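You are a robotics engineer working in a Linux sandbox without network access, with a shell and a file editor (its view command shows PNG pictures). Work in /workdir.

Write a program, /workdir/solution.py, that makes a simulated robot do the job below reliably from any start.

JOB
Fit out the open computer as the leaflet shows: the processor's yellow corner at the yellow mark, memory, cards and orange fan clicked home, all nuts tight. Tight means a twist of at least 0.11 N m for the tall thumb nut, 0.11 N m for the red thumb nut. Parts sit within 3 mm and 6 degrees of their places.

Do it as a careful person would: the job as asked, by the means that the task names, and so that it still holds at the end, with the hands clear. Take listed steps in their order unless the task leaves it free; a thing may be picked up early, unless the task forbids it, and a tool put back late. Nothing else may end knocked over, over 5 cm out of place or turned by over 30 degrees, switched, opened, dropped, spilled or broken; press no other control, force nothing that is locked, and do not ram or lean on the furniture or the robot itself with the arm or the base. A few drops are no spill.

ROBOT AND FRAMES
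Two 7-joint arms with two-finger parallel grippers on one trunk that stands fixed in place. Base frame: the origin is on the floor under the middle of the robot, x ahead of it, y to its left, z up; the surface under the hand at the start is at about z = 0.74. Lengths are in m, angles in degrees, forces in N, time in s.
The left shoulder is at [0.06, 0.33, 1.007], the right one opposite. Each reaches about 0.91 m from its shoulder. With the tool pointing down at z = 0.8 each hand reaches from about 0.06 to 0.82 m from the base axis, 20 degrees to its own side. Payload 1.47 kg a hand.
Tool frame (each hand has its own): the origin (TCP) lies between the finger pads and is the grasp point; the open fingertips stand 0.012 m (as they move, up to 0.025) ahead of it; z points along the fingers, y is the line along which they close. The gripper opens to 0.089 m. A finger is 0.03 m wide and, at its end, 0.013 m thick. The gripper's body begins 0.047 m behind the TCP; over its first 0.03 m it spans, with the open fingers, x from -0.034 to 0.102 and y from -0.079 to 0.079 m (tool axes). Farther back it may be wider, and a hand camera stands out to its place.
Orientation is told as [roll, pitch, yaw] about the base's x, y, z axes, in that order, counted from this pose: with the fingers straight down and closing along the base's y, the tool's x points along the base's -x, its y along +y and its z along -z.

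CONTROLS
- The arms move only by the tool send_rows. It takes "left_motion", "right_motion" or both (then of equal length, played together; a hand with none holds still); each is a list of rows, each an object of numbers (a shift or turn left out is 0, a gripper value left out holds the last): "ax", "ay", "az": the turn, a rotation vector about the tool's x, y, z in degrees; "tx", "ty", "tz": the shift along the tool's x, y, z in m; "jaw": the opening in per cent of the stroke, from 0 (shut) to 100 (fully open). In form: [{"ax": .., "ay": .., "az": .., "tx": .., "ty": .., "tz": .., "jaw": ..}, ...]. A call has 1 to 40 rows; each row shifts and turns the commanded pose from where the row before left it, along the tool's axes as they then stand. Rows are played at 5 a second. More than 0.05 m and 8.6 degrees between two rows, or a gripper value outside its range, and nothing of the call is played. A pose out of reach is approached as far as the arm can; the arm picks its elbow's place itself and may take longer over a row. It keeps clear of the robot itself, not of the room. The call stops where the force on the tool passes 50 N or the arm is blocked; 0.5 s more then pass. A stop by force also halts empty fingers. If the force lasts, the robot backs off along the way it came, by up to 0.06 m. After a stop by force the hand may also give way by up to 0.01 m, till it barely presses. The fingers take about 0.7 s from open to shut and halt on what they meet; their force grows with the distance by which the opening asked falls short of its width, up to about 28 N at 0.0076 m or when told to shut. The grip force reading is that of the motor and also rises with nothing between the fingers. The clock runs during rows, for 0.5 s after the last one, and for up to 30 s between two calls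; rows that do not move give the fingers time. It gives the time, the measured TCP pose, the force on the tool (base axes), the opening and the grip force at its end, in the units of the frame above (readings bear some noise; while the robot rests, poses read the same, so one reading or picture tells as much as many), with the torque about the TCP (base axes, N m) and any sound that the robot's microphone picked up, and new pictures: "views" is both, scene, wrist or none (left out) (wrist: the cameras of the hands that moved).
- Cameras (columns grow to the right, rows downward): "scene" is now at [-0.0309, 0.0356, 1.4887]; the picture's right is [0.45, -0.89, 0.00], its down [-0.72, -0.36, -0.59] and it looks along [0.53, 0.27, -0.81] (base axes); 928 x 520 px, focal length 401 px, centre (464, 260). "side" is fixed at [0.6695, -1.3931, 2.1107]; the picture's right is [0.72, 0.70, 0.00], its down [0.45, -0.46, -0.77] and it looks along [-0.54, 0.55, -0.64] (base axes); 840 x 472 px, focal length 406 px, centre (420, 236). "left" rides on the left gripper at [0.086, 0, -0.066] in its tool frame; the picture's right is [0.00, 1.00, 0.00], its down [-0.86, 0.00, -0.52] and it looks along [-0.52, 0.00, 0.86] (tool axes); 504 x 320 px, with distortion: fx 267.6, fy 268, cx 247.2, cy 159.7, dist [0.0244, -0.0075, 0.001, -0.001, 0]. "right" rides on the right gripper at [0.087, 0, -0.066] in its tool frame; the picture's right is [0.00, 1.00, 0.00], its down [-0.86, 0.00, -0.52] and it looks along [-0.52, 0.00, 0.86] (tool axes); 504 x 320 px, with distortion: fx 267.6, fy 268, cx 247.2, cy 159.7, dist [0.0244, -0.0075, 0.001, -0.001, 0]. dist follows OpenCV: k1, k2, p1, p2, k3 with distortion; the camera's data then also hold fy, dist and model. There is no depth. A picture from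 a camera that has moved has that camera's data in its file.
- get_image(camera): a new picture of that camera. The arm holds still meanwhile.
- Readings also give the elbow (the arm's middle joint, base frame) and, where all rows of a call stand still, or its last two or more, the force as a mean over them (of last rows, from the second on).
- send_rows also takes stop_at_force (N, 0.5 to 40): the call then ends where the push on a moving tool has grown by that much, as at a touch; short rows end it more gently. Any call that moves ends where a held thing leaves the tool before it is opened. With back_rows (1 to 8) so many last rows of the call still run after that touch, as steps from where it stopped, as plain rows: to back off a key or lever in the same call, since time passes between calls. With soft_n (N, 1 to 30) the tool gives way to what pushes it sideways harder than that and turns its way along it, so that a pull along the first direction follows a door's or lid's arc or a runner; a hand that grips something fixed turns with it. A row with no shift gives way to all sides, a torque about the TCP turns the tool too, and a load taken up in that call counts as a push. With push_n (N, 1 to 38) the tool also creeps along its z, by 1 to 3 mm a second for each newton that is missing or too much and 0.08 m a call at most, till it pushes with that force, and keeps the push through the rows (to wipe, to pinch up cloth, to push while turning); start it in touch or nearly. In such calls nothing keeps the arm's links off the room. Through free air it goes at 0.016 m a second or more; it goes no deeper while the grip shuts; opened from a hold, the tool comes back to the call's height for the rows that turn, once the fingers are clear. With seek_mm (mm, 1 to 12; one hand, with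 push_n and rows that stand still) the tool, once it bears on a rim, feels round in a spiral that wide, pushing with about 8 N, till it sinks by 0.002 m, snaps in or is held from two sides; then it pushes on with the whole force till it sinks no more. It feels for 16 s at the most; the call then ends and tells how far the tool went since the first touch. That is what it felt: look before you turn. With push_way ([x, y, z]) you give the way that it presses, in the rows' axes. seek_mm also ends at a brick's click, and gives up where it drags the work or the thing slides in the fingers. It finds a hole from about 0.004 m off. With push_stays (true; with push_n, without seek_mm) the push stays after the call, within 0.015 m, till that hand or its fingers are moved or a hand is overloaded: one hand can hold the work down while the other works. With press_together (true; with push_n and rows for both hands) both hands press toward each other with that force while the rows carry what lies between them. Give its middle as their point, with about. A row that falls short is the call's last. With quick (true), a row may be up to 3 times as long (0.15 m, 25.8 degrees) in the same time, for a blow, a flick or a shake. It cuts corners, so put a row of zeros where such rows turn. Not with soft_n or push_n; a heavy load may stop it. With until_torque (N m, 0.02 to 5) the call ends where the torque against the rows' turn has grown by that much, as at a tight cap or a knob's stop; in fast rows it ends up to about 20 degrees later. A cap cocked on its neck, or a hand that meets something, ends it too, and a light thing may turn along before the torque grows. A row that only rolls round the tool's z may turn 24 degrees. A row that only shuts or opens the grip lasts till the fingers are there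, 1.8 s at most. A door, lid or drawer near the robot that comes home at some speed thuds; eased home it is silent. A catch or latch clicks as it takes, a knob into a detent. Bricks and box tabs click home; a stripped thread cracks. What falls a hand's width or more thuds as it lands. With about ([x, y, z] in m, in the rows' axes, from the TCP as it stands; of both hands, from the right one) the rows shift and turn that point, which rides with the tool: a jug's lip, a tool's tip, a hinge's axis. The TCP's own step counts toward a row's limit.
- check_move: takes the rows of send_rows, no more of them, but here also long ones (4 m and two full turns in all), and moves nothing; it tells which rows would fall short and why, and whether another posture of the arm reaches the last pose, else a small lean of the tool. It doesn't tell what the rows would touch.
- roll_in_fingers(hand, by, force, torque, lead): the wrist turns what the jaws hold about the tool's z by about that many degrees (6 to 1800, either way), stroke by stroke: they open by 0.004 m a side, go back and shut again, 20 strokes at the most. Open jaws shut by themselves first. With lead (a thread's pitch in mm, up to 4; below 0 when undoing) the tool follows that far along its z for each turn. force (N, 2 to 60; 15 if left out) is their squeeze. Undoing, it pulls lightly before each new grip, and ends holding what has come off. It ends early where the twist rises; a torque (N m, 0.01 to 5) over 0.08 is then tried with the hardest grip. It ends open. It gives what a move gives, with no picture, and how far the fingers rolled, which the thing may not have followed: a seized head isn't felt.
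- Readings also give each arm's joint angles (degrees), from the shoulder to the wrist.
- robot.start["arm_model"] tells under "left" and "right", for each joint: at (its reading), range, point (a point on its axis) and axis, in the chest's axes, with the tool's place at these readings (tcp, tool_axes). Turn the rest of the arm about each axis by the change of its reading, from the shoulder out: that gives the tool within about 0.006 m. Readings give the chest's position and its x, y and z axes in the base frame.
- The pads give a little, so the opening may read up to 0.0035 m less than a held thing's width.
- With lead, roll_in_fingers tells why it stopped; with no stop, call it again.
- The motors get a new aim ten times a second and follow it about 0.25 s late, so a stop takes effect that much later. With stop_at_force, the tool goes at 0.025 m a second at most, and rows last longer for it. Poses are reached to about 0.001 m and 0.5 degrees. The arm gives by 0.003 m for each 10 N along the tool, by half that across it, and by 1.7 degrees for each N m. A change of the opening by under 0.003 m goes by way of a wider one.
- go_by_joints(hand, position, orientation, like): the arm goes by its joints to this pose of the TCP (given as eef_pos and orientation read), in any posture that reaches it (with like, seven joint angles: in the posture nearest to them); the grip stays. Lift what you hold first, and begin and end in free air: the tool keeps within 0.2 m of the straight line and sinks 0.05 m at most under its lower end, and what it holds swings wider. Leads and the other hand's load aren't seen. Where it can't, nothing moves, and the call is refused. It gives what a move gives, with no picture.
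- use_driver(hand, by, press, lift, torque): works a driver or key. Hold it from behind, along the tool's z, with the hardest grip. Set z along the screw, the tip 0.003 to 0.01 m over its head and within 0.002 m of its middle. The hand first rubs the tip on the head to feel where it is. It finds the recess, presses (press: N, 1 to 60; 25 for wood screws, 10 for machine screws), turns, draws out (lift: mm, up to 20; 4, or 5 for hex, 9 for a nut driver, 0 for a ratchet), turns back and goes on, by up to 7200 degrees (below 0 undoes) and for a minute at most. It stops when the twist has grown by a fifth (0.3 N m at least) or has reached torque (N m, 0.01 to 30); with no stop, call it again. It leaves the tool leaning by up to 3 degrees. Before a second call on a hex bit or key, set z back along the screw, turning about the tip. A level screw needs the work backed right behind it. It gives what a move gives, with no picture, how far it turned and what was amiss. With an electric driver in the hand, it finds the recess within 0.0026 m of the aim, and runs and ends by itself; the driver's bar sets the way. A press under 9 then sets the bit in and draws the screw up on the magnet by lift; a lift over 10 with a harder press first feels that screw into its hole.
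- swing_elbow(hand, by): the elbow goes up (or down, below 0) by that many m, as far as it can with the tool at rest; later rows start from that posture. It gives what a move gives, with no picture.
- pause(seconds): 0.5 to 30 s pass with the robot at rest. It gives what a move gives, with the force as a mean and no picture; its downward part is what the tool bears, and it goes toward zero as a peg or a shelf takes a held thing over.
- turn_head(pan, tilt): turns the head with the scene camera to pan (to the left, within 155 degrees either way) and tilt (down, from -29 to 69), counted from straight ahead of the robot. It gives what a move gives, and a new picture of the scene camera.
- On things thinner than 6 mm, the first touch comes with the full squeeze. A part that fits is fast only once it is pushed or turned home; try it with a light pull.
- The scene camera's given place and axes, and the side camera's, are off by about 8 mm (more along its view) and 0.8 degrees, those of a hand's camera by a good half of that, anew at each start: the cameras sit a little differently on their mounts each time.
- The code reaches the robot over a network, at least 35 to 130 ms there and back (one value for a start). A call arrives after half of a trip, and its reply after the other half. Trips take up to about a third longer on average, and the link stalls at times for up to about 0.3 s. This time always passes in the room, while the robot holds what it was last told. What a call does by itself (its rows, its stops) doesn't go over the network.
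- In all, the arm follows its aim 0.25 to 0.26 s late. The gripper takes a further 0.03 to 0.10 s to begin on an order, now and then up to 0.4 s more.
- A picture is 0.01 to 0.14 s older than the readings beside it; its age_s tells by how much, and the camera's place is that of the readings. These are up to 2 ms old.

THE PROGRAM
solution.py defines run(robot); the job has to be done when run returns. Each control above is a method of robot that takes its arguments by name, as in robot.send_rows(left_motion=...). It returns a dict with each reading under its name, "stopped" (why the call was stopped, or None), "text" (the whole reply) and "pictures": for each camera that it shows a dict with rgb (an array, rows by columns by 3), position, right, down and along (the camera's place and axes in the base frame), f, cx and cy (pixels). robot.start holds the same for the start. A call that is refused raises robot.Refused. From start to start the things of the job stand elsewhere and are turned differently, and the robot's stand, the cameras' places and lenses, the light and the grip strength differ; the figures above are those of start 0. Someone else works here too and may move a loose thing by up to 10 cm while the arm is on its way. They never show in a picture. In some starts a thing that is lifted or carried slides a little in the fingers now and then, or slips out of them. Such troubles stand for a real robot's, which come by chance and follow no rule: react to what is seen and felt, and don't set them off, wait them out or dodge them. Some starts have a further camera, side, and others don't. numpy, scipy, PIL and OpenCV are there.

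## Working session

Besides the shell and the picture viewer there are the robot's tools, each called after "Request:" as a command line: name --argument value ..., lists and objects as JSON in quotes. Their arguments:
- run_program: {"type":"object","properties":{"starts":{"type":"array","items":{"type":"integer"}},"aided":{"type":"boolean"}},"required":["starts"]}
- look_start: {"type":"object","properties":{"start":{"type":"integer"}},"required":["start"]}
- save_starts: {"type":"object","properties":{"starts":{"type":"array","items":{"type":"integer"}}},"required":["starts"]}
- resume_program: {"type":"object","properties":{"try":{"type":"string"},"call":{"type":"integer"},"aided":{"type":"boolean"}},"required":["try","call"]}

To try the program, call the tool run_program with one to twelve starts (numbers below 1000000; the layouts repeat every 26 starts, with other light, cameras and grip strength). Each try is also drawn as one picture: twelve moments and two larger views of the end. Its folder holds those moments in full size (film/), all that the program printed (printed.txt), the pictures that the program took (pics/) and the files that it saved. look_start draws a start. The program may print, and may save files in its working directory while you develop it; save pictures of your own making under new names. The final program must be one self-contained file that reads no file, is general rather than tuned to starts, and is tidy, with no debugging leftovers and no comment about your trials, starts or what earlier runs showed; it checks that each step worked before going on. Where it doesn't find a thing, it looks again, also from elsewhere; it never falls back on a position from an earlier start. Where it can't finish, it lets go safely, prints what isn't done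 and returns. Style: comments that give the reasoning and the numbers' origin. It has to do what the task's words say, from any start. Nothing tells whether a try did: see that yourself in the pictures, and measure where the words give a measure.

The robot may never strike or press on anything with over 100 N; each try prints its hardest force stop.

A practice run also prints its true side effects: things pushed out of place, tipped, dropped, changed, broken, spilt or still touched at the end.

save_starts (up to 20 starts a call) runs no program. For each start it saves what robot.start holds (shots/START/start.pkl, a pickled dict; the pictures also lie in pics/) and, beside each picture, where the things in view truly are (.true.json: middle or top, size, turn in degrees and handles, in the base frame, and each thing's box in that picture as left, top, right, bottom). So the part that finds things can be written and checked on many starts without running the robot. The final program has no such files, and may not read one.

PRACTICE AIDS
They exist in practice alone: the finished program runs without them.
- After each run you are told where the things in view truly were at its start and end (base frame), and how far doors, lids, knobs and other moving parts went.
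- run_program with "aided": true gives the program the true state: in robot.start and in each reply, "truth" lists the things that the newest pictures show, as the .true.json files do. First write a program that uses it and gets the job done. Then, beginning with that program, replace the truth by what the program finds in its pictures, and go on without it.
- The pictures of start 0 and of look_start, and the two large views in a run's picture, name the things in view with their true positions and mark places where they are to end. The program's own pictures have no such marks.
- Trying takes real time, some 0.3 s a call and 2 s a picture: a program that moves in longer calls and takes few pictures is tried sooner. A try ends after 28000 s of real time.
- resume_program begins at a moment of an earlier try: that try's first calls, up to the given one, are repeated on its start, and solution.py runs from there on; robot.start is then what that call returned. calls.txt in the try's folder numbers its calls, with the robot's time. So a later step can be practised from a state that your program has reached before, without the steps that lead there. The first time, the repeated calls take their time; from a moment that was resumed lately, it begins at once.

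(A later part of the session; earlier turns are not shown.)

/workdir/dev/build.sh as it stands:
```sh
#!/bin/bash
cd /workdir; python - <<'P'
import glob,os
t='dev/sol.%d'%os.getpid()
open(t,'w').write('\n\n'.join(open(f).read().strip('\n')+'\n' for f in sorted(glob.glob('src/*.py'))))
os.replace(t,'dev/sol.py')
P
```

```bash
cd /workdir && ls && wc -l src/* && cat dev/mk.sh && cat dev/hooks.py && cat dev/mode_steps.py
```

```text
__pycache__
dev
pics
runs
shots
solution.py
src
start0
tmp
    22 src/00_head.py
   182 src/10_geometry.py
   189 src/20_models.py
    92 src/25_colours.py
    97 src/30_views.py
   117 src/35_fit.py
   249 src/40_search.py
   223 src/50_arms.py
    93 src/55_parts.py
   140 src/60_bench.py
   266 src/62_eyes.py
   187 src/70_plan.py
   480 src/80_work.py
  2337 total
#!/bin/bash
# dev/mk.sh 'steps expression in st' [extra mode file]: solution.py = program + hooks + mode
cd /workdir; dev/build.sh; (cat dev/sol.py dev/hooks.py dev/mode_steps.py; echo "WANTED = lambda st: $1"; [ -n "$2" ] && cat $2) > solution.py; python -m py_compile solution.py


# ======================================================== development hooks (not in the final program)
import os, pickle, time, traceback, builtins
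np.set_printoptions(precision=1, suppress=True, linewidth=200)
_ST = int(os.getcwd().rsplit('start', 1)[1].split('_')[0])
_LOG, _REC = open('log.txt', 'w'), open('rec.pkl', 'wb')
class _G: t = 0; calls = 0; truth = []; views = 0; depth = 0; met = []; bench = None; short = []; side = None
def _log(*a): builtins.print(f'{_G.t:6.1f} c{time.process_time():4.0f} #{_G.calls:<4}' + '  ' * _G.depth, *a, file=_LOG, flush=True)
def _rec(*a):
    global _REC
    if _REC.tell() > 30e6: _G.part = getattr(_G, 'part', 0) + 1; _REC = open(f'rec{_G.part}.pkl', 'wb')
    pickle.dump(a, _REC); _REC.flush()
def print(*s):
    s = ' '.join(s)
    _log('PRINT', s)
    _G.short.append(f'[{_G.t:.0f} ' + s.split(': ', 1)[-1].replace('the ', '')[:60] + ']')
def _arr(s): return s.T, s.half, s.kind, s.paint
def _state():
    b = _G.bench
    return dict(things=[(t.model.name, t.T, t.hand and t.hand.name, t.seat, t.sure, t.last) for t in b.things], tviews=[[v.id for v in t.views] for t in b.things], x=b.x, y=b.y, room=_arr(b.room),
                mounts={h.name: h.mount.copy() for h in b.hands}, gains={h.name: h.gain.copy() for h in b.hands}, calls=_G.calls, t=_G.t,
                hands={h.name: (h.aim, h.grip, MOUNT) for h in b.hands}, readings={k: v for k, v in b.left.readings.items() if k not in ('pictures', 'truth')})
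def _versus(t):
    if t.T is None: return 'LOST'
    T = _G.bench.place(t); n = 'open computer case' if t.model is CASE else t.model.name
    c = [l for l in _G.truth if l['name'] == n]; tilt = angle(T[:3, 2], Z); yaw = np.degrees(np.arctan2(T[1, 0], T[0, 0]))
    if not c: return f'at {T[:3, 3]} yaw {yaw:.0f} tilt {tilt:.0f}'
    l = min(c, key=lambda l: norm(np.array(l['centre']) * 1e3 - T[:3, 3]))
    d = T[:3, 3] - np.array(l['centre']) * 1e3 + (47 * Z if t.model is CASE else 0)
    return f"err {d} yaw {yaw:.0f}/{l['yaw']:.0f} tilt {tilt:.0f}/{l['tilt']}" + (' BAD' if norm(d) > 3.2 else '')
class _Robot:
    def __init__(s, r): s.r, s.start, s.Refused = r, r.start, r.Refused
    def __getattr__(s, name):
        def call(**a):
            try: out = getattr(s.r, name)(**a)
            except s.Refused as e:
                _G.calls += 1; _log('REFUSED', name, str(e)[:100], np.array(a.get('position', 0)) * 1e3, np.array(a.get('orientation', 0)), np.array(a.get('like', 0)).round()); raise
            _G.calls += 1
            if name == 'get_image':
                _G.truth = out.get('truth') or []; return out
            t0, _G.t = _G.t, out['time_s']
            h = a.get('hand') or ('left' if 'left_motion' in a else 'right'); rows = a.get(h + '_motion', [])
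            what = ' '.join(f'{k}={v}' for k, v in a.items() if k in ('stop_at_force', 'push_n', 'seek_mm', 'soft_n', 'by', 'torque'))
            d = np.sum([[r.get(k, 0) for k in ('tx', 'ty', 'tz')] for r in rows], 0) * 1e3 if rows else ''
            jaw = [round(r['jaw'] * .89, 1) for r in rows if 'jaw' in r] or ''
            text = [x for x in out['text'].split('\n') if not x.startswith(('left joints', 'right joints', 'left_', 'right_', 'time_s', 'chest', 'head', 'truth', 'It is shown'))]
            _log('.', name[:2], h[0], len(rows) or '', d, jaw, what, '->', np.array(out[h + '_eef_pos']) * 1e3, np.array(out[h + '_orientation']), 'F', np.array(out[h + '_force']),
                 f"w{out[h + '_width'] * 1e3:.1f} dt{_G.t - t0:.1f}", 'STOP' if out['stopped'] else '', ' | '.join(text)[:260])
            return out
        return call
def _wrap(cls, name, before=None, after=None):
    f = getattr(cls, name)
    def g(self, *a, **k):
        if before: before(*a)
        _G.depth += 1
        try: out = f(self, *a, **k)
        finally: _G.depth -= 1
        if after: after(out, *a)
        return out
    setattr(cls, name, g)
_fit = fit
def fit(*a, **k):
    out = _fit(*a, **k); _G.met.append(out); return out
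_search = search
def search(model, *a):
    found, like, met = out = _search(model, *a)
    _log('search', model.name, f'like {like:.2f} met {met:.2f} gap {gap_of(found, _G.bench.known):.0f}', _versus(found)); return out
def _looked(v, hand):
    v.id = _G.views; _G.views += 1
    _rec('view', v.id, dict(hand=hand.name, tools={h.name: T.copy() for h, T in v.tools.items()}, grippers=_arr(v.grippers), focal=v.focal, centre=v.centre,
                            png=cv2.imencode('.png', v.rgb, [cv2.IMWRITE_PNG_COMPRESSION, 1])[1], truth=_G.truth, calls=_G.calls))
    _log('view', v.id, hand.name)
_ix = lambda t: _G.bench.things.index(t)
_tilt = lambda T: f'{angle(T[:3, 2], -Z):.0f}'
_wrap(Eyes, 'look', None, _looked)
def _locating(name):
    f = getattr(Eyes, name)
    def g(self, t, views, *a):
        _G.met = []; T0 = t.T; _rec(name, _ix(t), [v.id for v in views], a, _state())
        try: return f(self, t, views, *a)
        finally: _log(name, t.model.name, 'held' if t.hand else '', [v.id for v in views], 'met', ' '.join(f'{m[0] * 100:.0f}' for m in _G.met[-9:]), f'of {_G.met[-1][1] if _G.met else 0:.0f}',
                      *(('moved', (t.T - T0)[:3, 3], turn_of(t.T @ inverse(T0))) if t.T is not None else ()), _versus(t))
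    setattr(Eyes, name, g)
for _n in ('locate', 'locate_held', 'locate_seated', 'locate_nut', 'measure'): _locating(_n)
_wrap(Eyes, 'identify', lambda views, wanted, near=None, patient=1: (_rec('identify', [_ix(t) for t in wanted], [v.id for v in views], near, _state()), _log('identify', [v.id for v in views], near)))
_wrap(Eyes, 'inspect', lambda t: (_rec('inspect', _ix(t), _G.views, None, _state()), _log('INSPECT', t.model.name)), lambda out, t: _log('inspected', t.model.name, t.sure, _versus(t)))
_wrap(Eyes, 'inspect_held', lambda h: _act('held?'))
_wrap(Eyes, 'survey', None, lambda out: _rec('surveyed', _state()))
def _act(s): _G.short.append(s); _log(s.upper()); _rec('act', s, _state())
_wrap(Worker, 'take', lambda h, t, g: (_act(('>' if t.hand else t.model.name[:4] + ':') + h.name[0].upper() + _tilt(_G.bench.place(t) @ g['T'])), _log('grip', g['T'][:3, 1:].T.ravel(), g['width'])))
_wrap(Worker, 'put_down', lambda h, p: _act('v' + _tilt(p @ inverse(h.load.T))))
_wrap(Worker, 'insert', lambda h, p: _act('i' + _tilt(_G.bench.case.T @ p @ inverse(h.load.T))))
_wrap(Worker, 'press', lambda *a: _act('press'))
_wrap(Worker, 'drag', lambda *a: _act('drag'))
_wrap(Worker, 'screw', lambda *a: _act('s'), lambda out, *a: _log('screwed', out))
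_wrap(Worker, 'unscrew', lambda *a: _act('unscrew'))
_wrap(Worker, 'recover', lambda *a: _log('RECOVER'))
_wrap(Worker, 'fit_part', lambda m, h: (_log('=====', m.name), _rec('step', m.name, _state())))
_wrap(Worker, 'is_home', None, lambda out, t, home, *a: _log('is_home', out, *_G.worker.miss(t, home)))
_init = Worker.__init__
def _winit(self, robot): _init(self, robot); _G.bench, _G.worker = self.bench, self
Worker.__init__ = _winit
_run = run
def run(robot):
    robot = _Robot(robot)
    try: dev_run(robot)
    except Exception: _log(traceback.format_exc()); _G.short.append('EXC ' + ' | '.join(traceback.format_exc().strip().split('\n')[-4:])[-300:])
    if _G.bench: _rec('end', _state())
    builtins.print(f't {_G.t:.0f} cpu {time.process_time():.0f} views {_G.views}', ' '.join(_G.short)[:900])
def dev_run(robot): _run(robot)
MISHAPS = 7
def dev_run(robot):
    w = Worker(robot); w.eyes.survey()
    _G.short.append('lost:' + ','.join(t.model.name[:4] for t in w.bench.things if t.T is None))
    for k in DEV_STEPS(_ST):
        try: w.do(k)
        except Mishap as m:
            print('FAIL ' + str(m)); w.stand_clear()
            if k < 4: DEV_SKIP.update(range(5))
            if k == 14: DEV_SKIP.update((15, 16))
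    w.stand_clear()
DEV_SKIP = set()
def DEV_STEPS(st):
    for k in WANTED(st):
        if k not in DEV_SKIP: yield k
```

```bash
cd /workdir && cat src/80_work.py
```

```text
# -------------------------------------------------------------------- working
NEAR = 45  # the last look at a part is taken this far back from the grip
TOUCH = 4  # N; the least push that the noise of the force reading does not fake
TIGHT = 0.16  # N m; the task asks for 0.11
PITCH = 0.8  # mm a turn, for both kinds of nut
MISHAPS = 12  # in one step, before the work is given up


class Worker:
    """Takes the parts home, one step of the leaflet after the other."""

    def __init__(self, robot):
        self.bench = Bench(robot)
        self.eyes = Eyes(self.bench)
        self.in_the_way = None  # a part that is only being moved aside
        self.tries = 0  # how often the part in the hand has been tried in its place with this grip

    def opening(self, tool, width, thing):
        """As wide as the things round about allow, for the gripper at this pose."""
        fixed = self.bench.obstacles(thing)
        room = {spare: gaps(tool[None], width + 2 * spare - 6, fixed)[0] for spare in (8, 6, 4.5, 3)[2 * thing.fast:]}
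        return width + 2 * max(room, key=lambda spare: min(room[spare], 3, room[3] - 0.2))

    def close_in(self, hand, thing, grip):
        """Bring the open fingers round the thing, with two looks on the way; returns whether they touched."""
        bench, views = self.bench, []
        goal = planned = bench.place(thing) @ grip['T']
        hand.jaw(grip['width'] + 9 if thing.hand else self.opening(goal, grip['width'], thing))
        gate = goal @ pose(-APART * Z) if thing.hand else bench.gate(hand, goal @ pose(-(NEAR + 20) * Z), -goal[:3, 2])
        bench.travel(hand, gate, goal, alone=not thing.hand)
        thing.sure = False
        for _ in range(2):
            views.append(self.eyes.look(hand))
            self.eyes.locate(thing, views)
            if KINDS[thing.model].round and not thing.hand:  # how a nut is spun does not show
                thing.T = thing.T @ spin(Z, turn_of(inverse(thing.T) @ planned @ inverse(grip['T']))[2])
            goal = bench.place(thing) @ grip['T']
            if norm((goal - planned)[:3, 3]) > 8 or norm(turn_of(inverse(goal) @ planned)) > 9:
                raise Mishap(f'the {thing.model.name} stands otherwise than it did')
            near = goal @ pose(-NEAR * Z)
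            if norm((near - hand.meant)[:3, 3]) > 1.2 and hand.slide(near, TOUCH):
                raise Mishap(f'the hand met something on its way to the {thing.model.name}')
        # Under a thin part that lies flat, and where the table is near, the fingertips feel their way down.
        shut, now = (fingers(width).at(goal).corners()[..., 2].min() for width in (grip['width'], hand.width))
        feel = not thing.hand and (shut < TABLE + 4 or grip['thin'] and np.abs(thing.T[2, :3]).max() > 0.998)
        deeper = min(shut - TABLE, 4) + now - shut + 3.5 if feel else 1.5 * (grip['thin'] and not thing.hand)
        touched = hand.slide(goal @ pose(deeper * Z), TOUCH, step=2.5)
        if touched and (inverse(goal) @ hand.tool)[2, 3] < -4.5:
            raise Mishap(f'the fingers met something before they were round the {thing.model.name}')
        return touched

    def take(self, hand, thing, grip):
        """Grip a thing that lies somewhere or that the other hand holds."""
        bench, giver = self.bench, thing.hand
        thing.failed.append((hand, grip))
        touched = self.close_in(hand, thing, grip)
        opening = hand.width
        if touched and grip['thin']:  # the tips stay down on what bears the part while they shut
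            hand.send([{}, {}, {'jaw': 0}, {}, {}, {}, {}], **hand.pushing(3, hand.aim[:3, 2]))
        else:
            hand.jaw(0)
        # The pads give by up to 3.5 mm, and on the processor they end on its lid, which is 5 mm narrower.
        if not -3.5 - 3.5 * (thing.model is PROCESSOR) < hand.width - grip['width'] < 3:
            hand.jaw(opening)
            raise Mishap(f'the fingers did not shut on the {thing.model.name} as they should')
        T = inverse(grip['T'])
        T = shifted(T, (inverse(hand.tool) @ bench.place(thing) - T)[:3, 3] * (1, 0, 1))
        if giver:
            giver.load = None
        hand.hold(thing, grip, T)
        thing.failed.pop()
        # From the other hand, a nut may come askew and the processor with its yellow corner unseen.
        # Both are better put down and taken from the table.
        thing.sure, self.tries = True, 5 * bool(giver and KINDS[thing.model].lean == 0)
        if giver:
            giver.jaw(giver.width + 7)
        bench.rise(giver or hand)

    def release(self, hand):
        """Let go and back off; returns the thing."""
        thing = hand.let_go()
        hand.jaw(self.opening(hand.tool, hand.width, thing))
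        if hand.slide(hand.aim @ pose(-NEAR * Z), 8, step=5):
            raise Mishap(f'the fingers caught on something as they left the {thing.model.name}')
        return thing

    def put_down(self, hand, part):
        bench, thing = self.bench, hand.load
        goal = part @ inverse(thing.T)
        bench.travel(hand, bench.gate(hand, goal, Z), goal)
        # A load may have slid down in the fingers by up to 10 mm, and then touches that much sooner.
        if not hand.slide(shifted(goal, 20 * Z), TOUCH):
            hand.slide(shifted(goal, -5 * Z), TOUCH, 1.5)
        if hand.tool[2, 3] > goal[2, 3] + 12:
            bench.bumps.append(thing.model.solids.at(bench.place(thing)))
            thing.sure = False
            raise Mishap(f'the {thing.model.name} met something on its way down')
        self.release(hand)
        thing.T, thing.failed = at_rest(thing), []
        bench.rise(hand)

    def insert(self, hand, home):
        """Put the load into its place, given in the case's frame."""
        bench, thing = self.bench, hand.load
        kind, views = KINDS[thing.model], []
        self.tries += 1
        if kind.round:  # a nut is turned back first, so that the wrist has room to start it
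            joints, strain = hand.arm.postures((bench.case.T @ home @ inverse(thing.T))[None])
            home = home @ spin(Z, hand.arm.roll_sign * joints[0, strain.argmin(), 6] + 120)

        def goal(height):
            return shifted(bench.case.T @ home @ inverse(thing.T), height * Z)

        def left_to_go():
            return (hand.tool - goal(0))[2, 3]

        def seated():
            return hand.heard('snap') if kind.clicks else left_to_go() < max(kind.fall + 4, 0.6 * kind.depth)

        bench.travel(hand, bench.gate(hand, goal(kind.depth + 30), Z), goal(0))
        for height in (20, 12):  # leaves room for a load that has slid down in the fingers
            views.append(self.eyes.look(hand))
            self.eyes.locate(bench.case, views)
            above = goal((hand.meant - goal(0))[2, 3])
            thing.sure = False  # if it does not go in now, it may have slid
            if (norm((above - hand.meant)[:3, 3]) > 2 and hand.slide(above, TOUCH)) or hand.slide(goal(kind.depth + height), TOUCH):
                raise Mishap(f'the {thing.model.name} met something above its place')
        hand.slide(goal(-1.5), TOUCH, step=1 + kind.depth / 25)
        smoothly = True
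        if kind.round:
            self.start_nut(hand, goal(kind.depth))
        else:
            if not (kind.clicks and seated()):
                hand.send([{}] * 8, soft_n=2, **hand.pushing(kind.push))
            smoothly = seated() and left_to_go() < 3
            if not seated():
                hand.send([{}] * 3, seek_mm=4, **hand.pushing(kind.push))
                if not seated():
                    raise Mishap(f'the {thing.model.name} did not go in')
            if kind.clicks or not smoothly:
                hand.ease_off()
        thing.fast = kind.round or kind.clicks
        self.release(hand)
        views = [self.eyes.look(hand)]
        bench.rise(hand)
        share = self.eyes.locate_seated(thing, views + [self.eyes.look(hand)], home @ pose((kind.depth - 1) * kind.round * Z))
        thing.sure = (share > 0.3 if thing.fast else smoothly and share > 0.5) and self.is_home(thing, home)

    def start_nut(self, hand, on_stud):
        """Give the nut its first turns without letting go; a light pull then shows whether it has caught."""
        nut = hand.load
        if self.tries > 1:
            hand.send([{}] * 3, seek_mm=3, **hand.pushing(6))
        if abs((hand.tool - on_stud)[2, 3]) > 4:
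            raise Mishap(f'the {nut.model.name} is not on its stud')
        path = hand.aim @ nut.T @ spin(Z, np.linspace(0, -240, 31)[1:]) @ inverse(nut.T)
        hand.follow(path, **hand.pushing(3))
        height = hand.tool[2, 3]
        hand.send([{}] * 6, **hand.pushing(3, Z))
        if hand.tool[2, 3] > height + 3.5:
            raise Mishap(f'the {nut.model.name} did not catch its thread')

    def reach_nut(self, nut):
        """Put the open fingers round a nut on its stud, with the wrist in the middle of its range."""
        grips = KINDS[nut.model].grips
        grips = grips[grips['T'][:, 2, 2] < -0.999]
        nut.T = levelled(nut)
        hand = min(self.bench.hands, key=lambda h: h.arm.excess(nut.T @ grips['T'][0])[0] > -20)
        grip = grips[np.abs(hand.arm.postures(nut.T @ grips['T'])[0][:, 0, 6]).argmin()]
        self.close_in(hand, nut, grip)
        return hand, grip

    def roll(self, hand, grip, nut, home, turns, torque, until):
        """Roll a nut down, or with `turns` below 0 up, till the robot says `until`; returns whether it did."""
        sign = np.sign(turns)
        for _ in range(int(abs(turns) / 2.5)):
            hand.call('roll_in_fingers', hand=hand.name, by=int(900 * sign), force=20, torque=torque, lead=float(PITCH * sign))
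            if hand.heard(until):
                return True
            if hand.heard('hold nothing'):
                raise Mishap(f'the {nut.model.name} is not between the fingers')
            # The tool drifts by a mm or two in each call: back onto the nut's axis, as it is now rolled.
            height = self.miss(nut, home)[0][2]
            nut.T = shifted(nut.T, (np.clip(height - 2.5 * PITCH * sign, 0, KINDS[nut.model].depth) - height) * Z)
            hand.go(frame(-Z, unit(hand.tool[:3, 1] * (1, 1, 0)), (nut.T @ grip['T'])[:3, 3]), hand.joints)
        return False

    def screw(self, nut, home, turns):
        """Run a started nut down by so many turns, or until it is tight; returns whether it is tight and home."""
        hand, grip = self.reach_nut(nut)
        tight = self.roll(hand, grip, nut, home, turns, TIGHT, 'rose to the torque')
        nut.seat = inverse(self.bench.case.T) @ nut.T
        self.bench.rise(hand)
        self.eyes.locate_nut(nut, [self.eyes.look(hand)], home)
        return tight and self.miss(nut, home)[0][2] < 3

    def unscrew(self, nut, home):
        """Take off a nut that is cocked or turns idly; the hand is left holding it."""
        hand, grip = self.reach_nut(nut)
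        nut.seat, nut.sure = None, False
        if self.roll(hand, grip, nut, home, -15, 3 * TIGHT, 'has come off'):
            hand.hold(nut, grip, inverse(grip['T']))
            nut.sure, self.tries = True, 2  # it may sit askew, so it is better put down and gripped anew
        self.bench.rise(hand)

    def miss(self, thing, home):
        """How far a part is from its place, in mm (case axes) and in degrees."""
        kind = KINDS[thing.model]
        errors = inverse(self.bench.case.T @ home @ kind.turns) @ thing.T
        turn = angle(errors[0, :3, 2], Z) if kind.round else norm(turn_of(errors)).min()
        return (inverse(self.bench.case.T) @ thing.T - home)[:3, 3], turn

    def is_home(self, thing, home, pressed=0):
        """The task allows 3 mm and 6 degrees; a click or a thread that tightens is surer than a picture.

        Pictures can hardly tell a processor that rides on its socket's rim, 2 mm high and 2 mm off,
        so it is always `pressed` once, and twice if in doubt.
        """
        kind, (shift, turn) = KINDS[thing.model], self.miss(thing, home)
        shift[2] = max(shift[2] - kind.depth * kind.round, 0)
        if kind.clicks or kind.round:
            return (thing.fast or kind.round) and norm(shift) < 4.5 and turn < 8
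        return norm(shift) < ((0, 1.8, 2.7)[pressed] if thing.model is PROCESSOR else 2.7) and turn < 5.5

    def touch_top(self, thing, leans):
        """Set the shut fingertips of a hand down on a thing, leaning by one of these angles; returns the hand."""
        bench, up = self.bench, thing.model.normal @ thing.T[2, :3]
        top = apply(thing.T, thing.model.skin[up > up.max() - 0.1])
        turns = (spin(Z, range(0, 360, 15))[:, None] @ spin(Y, leans) @ DOWN).reshape(-1, 4, 4)
        tips = apply(turns, fingers(0).corners().reshape(-1, 3))
        lowest_ones = tips[..., 2:] < tips[..., 2:].min(1, keepdims=True) + 1
        tools = shifted(turns, np.append(top[:, :2].mean(0), top[:, 2].max()) - np.mean(tips, 1, where=lowest_ones))
        grips = np.array([(T, 0, 0, False) for T in inverse(thing.T) @ tools], GRIP)
        costs = ease(thing.T, grips, bench.obstacles(thing), bench.hands) + [[0], [OTHER_HAND]]
        h, g = np.unravel_index(costs.argmin(), costs.shape)
        hand, goal, thing.sure = bench.hands[h], tools[g], False
        if not np.isfinite(costs.min()):
            raise Mishap(f'the fingers cannot get at the {thing.model.name}')
        hand.jaw(0)
        bench.travel(hand, bench.gate(hand, goal, Z), goal)
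        if not hand.slide(shifted(goal, 8 * Z), TOUCH):
            hand.slide(shifted(goal, -12 * Z), TOUCH, 1.5)
        if hand.tool[2, 3] > goal[2, 3] + 15:
            raise Mishap(f'the hand met something on its way to the {thing.model.name}')
        return hand

    def drag(self, thing):
        """Draw a part that cannot be gripped where it lies over the table, toward the robot and into the open."""
        bench, fixed, thing.failed = self.bench, self.bench.obstacles(thing), []
        ways = np.vstack([length * spin(Z, range(0, 360, 15))[:, :3, 0] for length in (30, 60, 90)])
        ends = shifted(thing.T, ways)
        room, edge = bench.room_at(thing.model, ends, fixed, 100 * Z)
        free = (bench.room_at(thing.model, ends, fixed, -0.9 * ways)[0] > 0) & (edge > 0)
        if lowest(thing.model, thing.T) > TABLE + 3 or not free.any():
            thing.sure = False
            raise Mishap(f'there is no way to grip the {thing.model.name}')
        hand = self.touch_top(thing, range(-60, 61, 15))
        tools = shifted(hand.aim, ways + 2 * Z)
        crowded = np.maximum(3 - clearance(gripper(0), tools, fixed, -ways), 0)
        crowded += 10 * np.isinf(hand.arm.course(fixed, shifted(tools, -ways / 2), tools)[1].min(1))
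        cost = norm(ends[:, :3, 3] - hand.arm.shoulder) - room - np.minimum(edge, 30) + 100 * crowded
        k = np.where(free, cost, np.inf).argmin()
        hand.follow(shifted(hand.aim, np.outer(np.arange(1, 21) / 20, ways[k])), **hand.pushing(6))
        thing.T = ends[k]
        bench.rise(hand)

    def press(self, thing, home):
        """Draw the top of a part that is nearly home over its place; press till it clicks, or rub it round till it drops in."""
        bench, kind, hand = self.bench, KINDS[thing.model], self.touch_top(thing, (0, -15, 15, -30, 30))
        seat = min(bench.case.T @ home @ kind.turns, key=lambda T: stray(thing, T))
        tips = hand.tool @ pose(fingertip(0) * Z)
        toward = (seat @ inverse(thing.T) @ tips - tips)[:3, 3] * (1, 1, 0)
        way = np.outer(np.minimum(np.arange(24) / 6, 1), toward)
        if kind.clicks:
            if norm(toward) > 3:
                hand.follow(shifted(hand.aim, way[:8]), **hand.pushing(3))
            hand.send([{}] * 10, soft_n=2, **hand.pushing(kind.push))
            # A part that takes the whole push at the height of its seat without a click has clicked before.
            thing.fast = hand.heard('snap') or self.miss(thing, home)[0][2] < 1 and norm(toward) < 3
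            hand.ease_off()
        else:
            hand.follow(shifted(hand.aim, way + 2 * spin(Z, np.arange(24) * 30)[:, :3, 0]), **hand.pushing(kind.push))
        bench.rise(hand)

    def carry_on(self, hand, plan):
        """Do the cheapest thing with the part in the hand."""
        bench, thing = self.bench, hand.load
        if thing.model is not plan.model or thing is self.in_the_way:
            cost, part = Plan(bench, thing.model, dict(STEPS)[thing.model]).spot(hand, aside=True)
            self.in_the_way = None
        else:
            inserts = plan.insert_costs(grip_of(hand))[bench.hands.index(hand), :, 0] + FAILED * self.tries
            cost, part = plan.spot(hand) if inserts.min() > plan.regrip.min() else (np.inf, None)
            if min(inserts.min(), cost) > plan.hand_over + 4:
                plan.allow_handover()
                price, meeting, grip = plan.meeting(hand)
                if price < min(inserts.min(), cost):
                    plan.hand_over += 8  # so that it is not passed to and fro
                    plan.iterate()
                    goal = meeting @ inverse(thing.T)
                    bench.travel(hand, goal, goal @ pose(-APART * Z))
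                    return self.take(bench.other(hand), thing, grip)
                cost, part = plan.spot(hand)
            if inserts.min() < cost:
                return self.insert(hand, plan.home @ plan.kind.turns[inserts.argmin()])
        if part is None:
            cost, part = plan.spot(hand, aside=True)
        if part is None:
            raise Mishap(f'there is no place to put the {thing.model.name}')
        self.put_down(hand, part)
        plan.put_down += 3 * (thing.model is plan.model)  # nor put down and taken up for ever
        plan.iterate()

    def fetch(self, plan):
        """Take the part of the planned kind that is easiest to get, or else what lies in its way."""
        bench = self.bench
        things = [t for t in bench.things if t.model is plan.model and t.seat is None]
        found = [t for t in things if t.T is not None]
        dropped = [t for t in bench.things if t.model.loose and t.T is None and not t.sought]
        if dropped or not found:  # what was dropped may lie in the way of the others
            return self.eyes.inspect((dropped + things)[0])
        picks = [(*plan.pick(t), t) for t in found]
        if min(pick[0] for pick in picks) > plan.hand_over + 4:
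            plan.allow_handover()
            picks = [(*plan.pick(t), t) for t in found]
        cost, hand, grip, thing = min(picks, key=lambda pick: pick[0] + 20 * len(self.lying_on(pick[3])))
        if not thing.sure:
            return self.eyes.inspect(thing)
        others = self.lying_on(thing)
        if not others and cost > plan.hand_over + 20:
            loose = [t for t in bench.known if t.model.loose and t.seat is None and t is not thing]
            others = [t for t in loose if norm((t.T - thing.T)[:3, 3]) < 220 and plan.pick(thing, t)[0] < cost - 12]
        for other in others:
            if not other.sure:
                return self.eyes.inspect(other)
            price, helper, hold = Plan(bench, other.model, dict(STEPS)[other.model]).pick(other, aside=True)
            if np.isfinite(price):
                self.in_the_way = other
                return self.take(helper, other, hold)
        if not np.isfinite(cost) or len(thing.failed) > 3 and lowest(thing.model, thing.T) < TABLE + 3:
            return self.drag(thing)
        self.take(hand, thing, grip)

    def lying_on(self, thing):
        """The loose things that it would carry along if it were lifted."""
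        return [t for t in self.bench.known if t.model.loose and t.seat is None and t is not thing and clearance(
            thing.model.solids, shifted(thing.T, 5 * Z), t.model.solids.at(t.T), 100 * Z)[0] < -2.5]

    def recover(self):
        """Get both hands up; a load that will not come along is left where it is."""
        for hand in sorted(self.bench.hands, key=lambda h: h.load is not None):
            try:
                self.bench.rise(hand)
            except Mishap:
                if hand.load:
                    hand.let_go()
                    hand.jaw(hand.width + 6)
                hand.slide(self.bench.gate(hand, hand.aim, Z), 25)

    def near_home(self, model, home):
        """The part of this model that is in that place, or nearly so."""
        for thing in self.bench.known:
            if thing.model is model and not thing.hand:
                shift, turn = self.miss(thing, home)
                if norm(shift) < 10 and turn < 15 + 10 * KINDS[model].clicks:
                    return thing

    def fit_part(self, model, home):
        """Look, plan, act and check until a part of this model is in that place; returns the part."""
        bench, mishaps, pressed, self.in_the_way = self.bench, 0, 0, None
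        plan = Plan(bench, model, home)
        for _ in range(5 * MISHAPS):
            holder = next((hand for hand in bench.hands if hand.load), None)
            try:
                if not bench.case.sure:
                    self.eyes.inspect(bench.case)
                    bench.carry_seated()
                    plan.refresh()
                    continue
                there = self.near_home(model, home)
                if holder and not holder.load.sure:
                    self.eyes.inspect_held(holder)
                elif holder:
                    self.carry_on(holder, plan)
                elif there and there.seat is not None:
                    return there
                elif there and not there.sure:
                    self.eyes.inspect_seated(there, home)
                elif there and self.is_home(there, home, pressed):
                    there.seat = inverse(bench.case.T) @ there.T
                    return there
                elif there and pressed < 2 and not plan.kind.round:
                    pressed += 1
                    self.press(there, home)
                elif there and plan.kind.round:
                    self.unscrew(there, home)
                else:
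                    pressed = 0
                    self.fetch(plan)
            except Mishap as mishap:
                print(f'{model.name}: {mishap}')
                self.recover()
                if (mishaps := mishaps + 1) == MISHAPS:
                    break
                if bench.case.T is not None:
                    plan.refresh()
        raise Mishap(f'the {model.name} could not be put in')

    def fasten(self, model, home, turns=12.5):
        """Start a nut and run it down: by a few turns, or until it is tight."""
        for attempt in range(8):
            nut = self.fit_part(model, home)
            try:
                if attempt % 3 == 2:
                    self.unscrew(nut, home)
                elif self.screw(nut, home, turns) or turns < 10:
                    return
                else:
                    raise Mishap('it is not tight in its place')
            except Mishap as mishap:
                print(f'{model.name}: {mishap}')
                nut.seat, nut.sure = None, False
                self.recover()
        raise Mishap(f'a {model.name} could not be tightened')

    def do(self, step):
        """One nut alone would tilt what it holds, so the first of a pair stops short of tight.

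        Tightening either may ease the other, so both are tried again once the second is down.
        """
        model, home = STEPS[step]
        if there := self.near_home(model, home):  # the step is done again, as the part may have come loose
            there.seat, there.fast, there.sure = None, False, False
        if not KINDS[model].round:
            self.fit_part(model, home)
        elif STEPS[step - 1][0] is not model:
            self.fasten(model, home, 5)
        else:
            for place in (home, STEPS[step - 1][1], home):
                self.fasten(model, place)

    def work_off(self, steps):
        """Do these steps and strike them from the list.

        A pop does not tell which part has come out of its catch, so all that have clicked are pressed again.
        """
        pops = 0
        while steps:
            self.do(steps[0])
            del steps[0]
            before, pops = pops, sum(hand.pops for hand in self.bench.hands)
            if pops > before:
                steps[:0] = [k for k, (model, _) in enumerate(STEPS) if KINDS[model].clicks and k not in steps]
            if pops > MISHAPS:
                raise Mishap('parts keep coming out of their catches')

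    def stand_clear(self):
        """Put down whatever is still in a hand, and take the hands away."""
        for hand in sorted(self.bench.hands, key=lambda h: h.load is None):
            for _ in range(3):
                try:
                    if hand.load:
                        plan = Plan(self.bench, hand.load.model, dict(STEPS)[hand.load.model])
                        self.in_the_way = hand.load
                        self.carry_on(hand, plan)
                    self.bench.park(hand)
                    break
                except Mishap:
                    self.recover()


def run(robot):
    worker, steps = Worker(robot), list(range(len(STEPS)))
    try:
        worker.eyes.survey()
        worker.work_off(steps)
        print('All parts are in their places and all nuts are tight.')
    except Mishap as mishap:
        print(f'Stopped because {mishap}. Not done:', ', '.join(STEPS[step][0].name for step in steps))
    worker.stand_clear()
```

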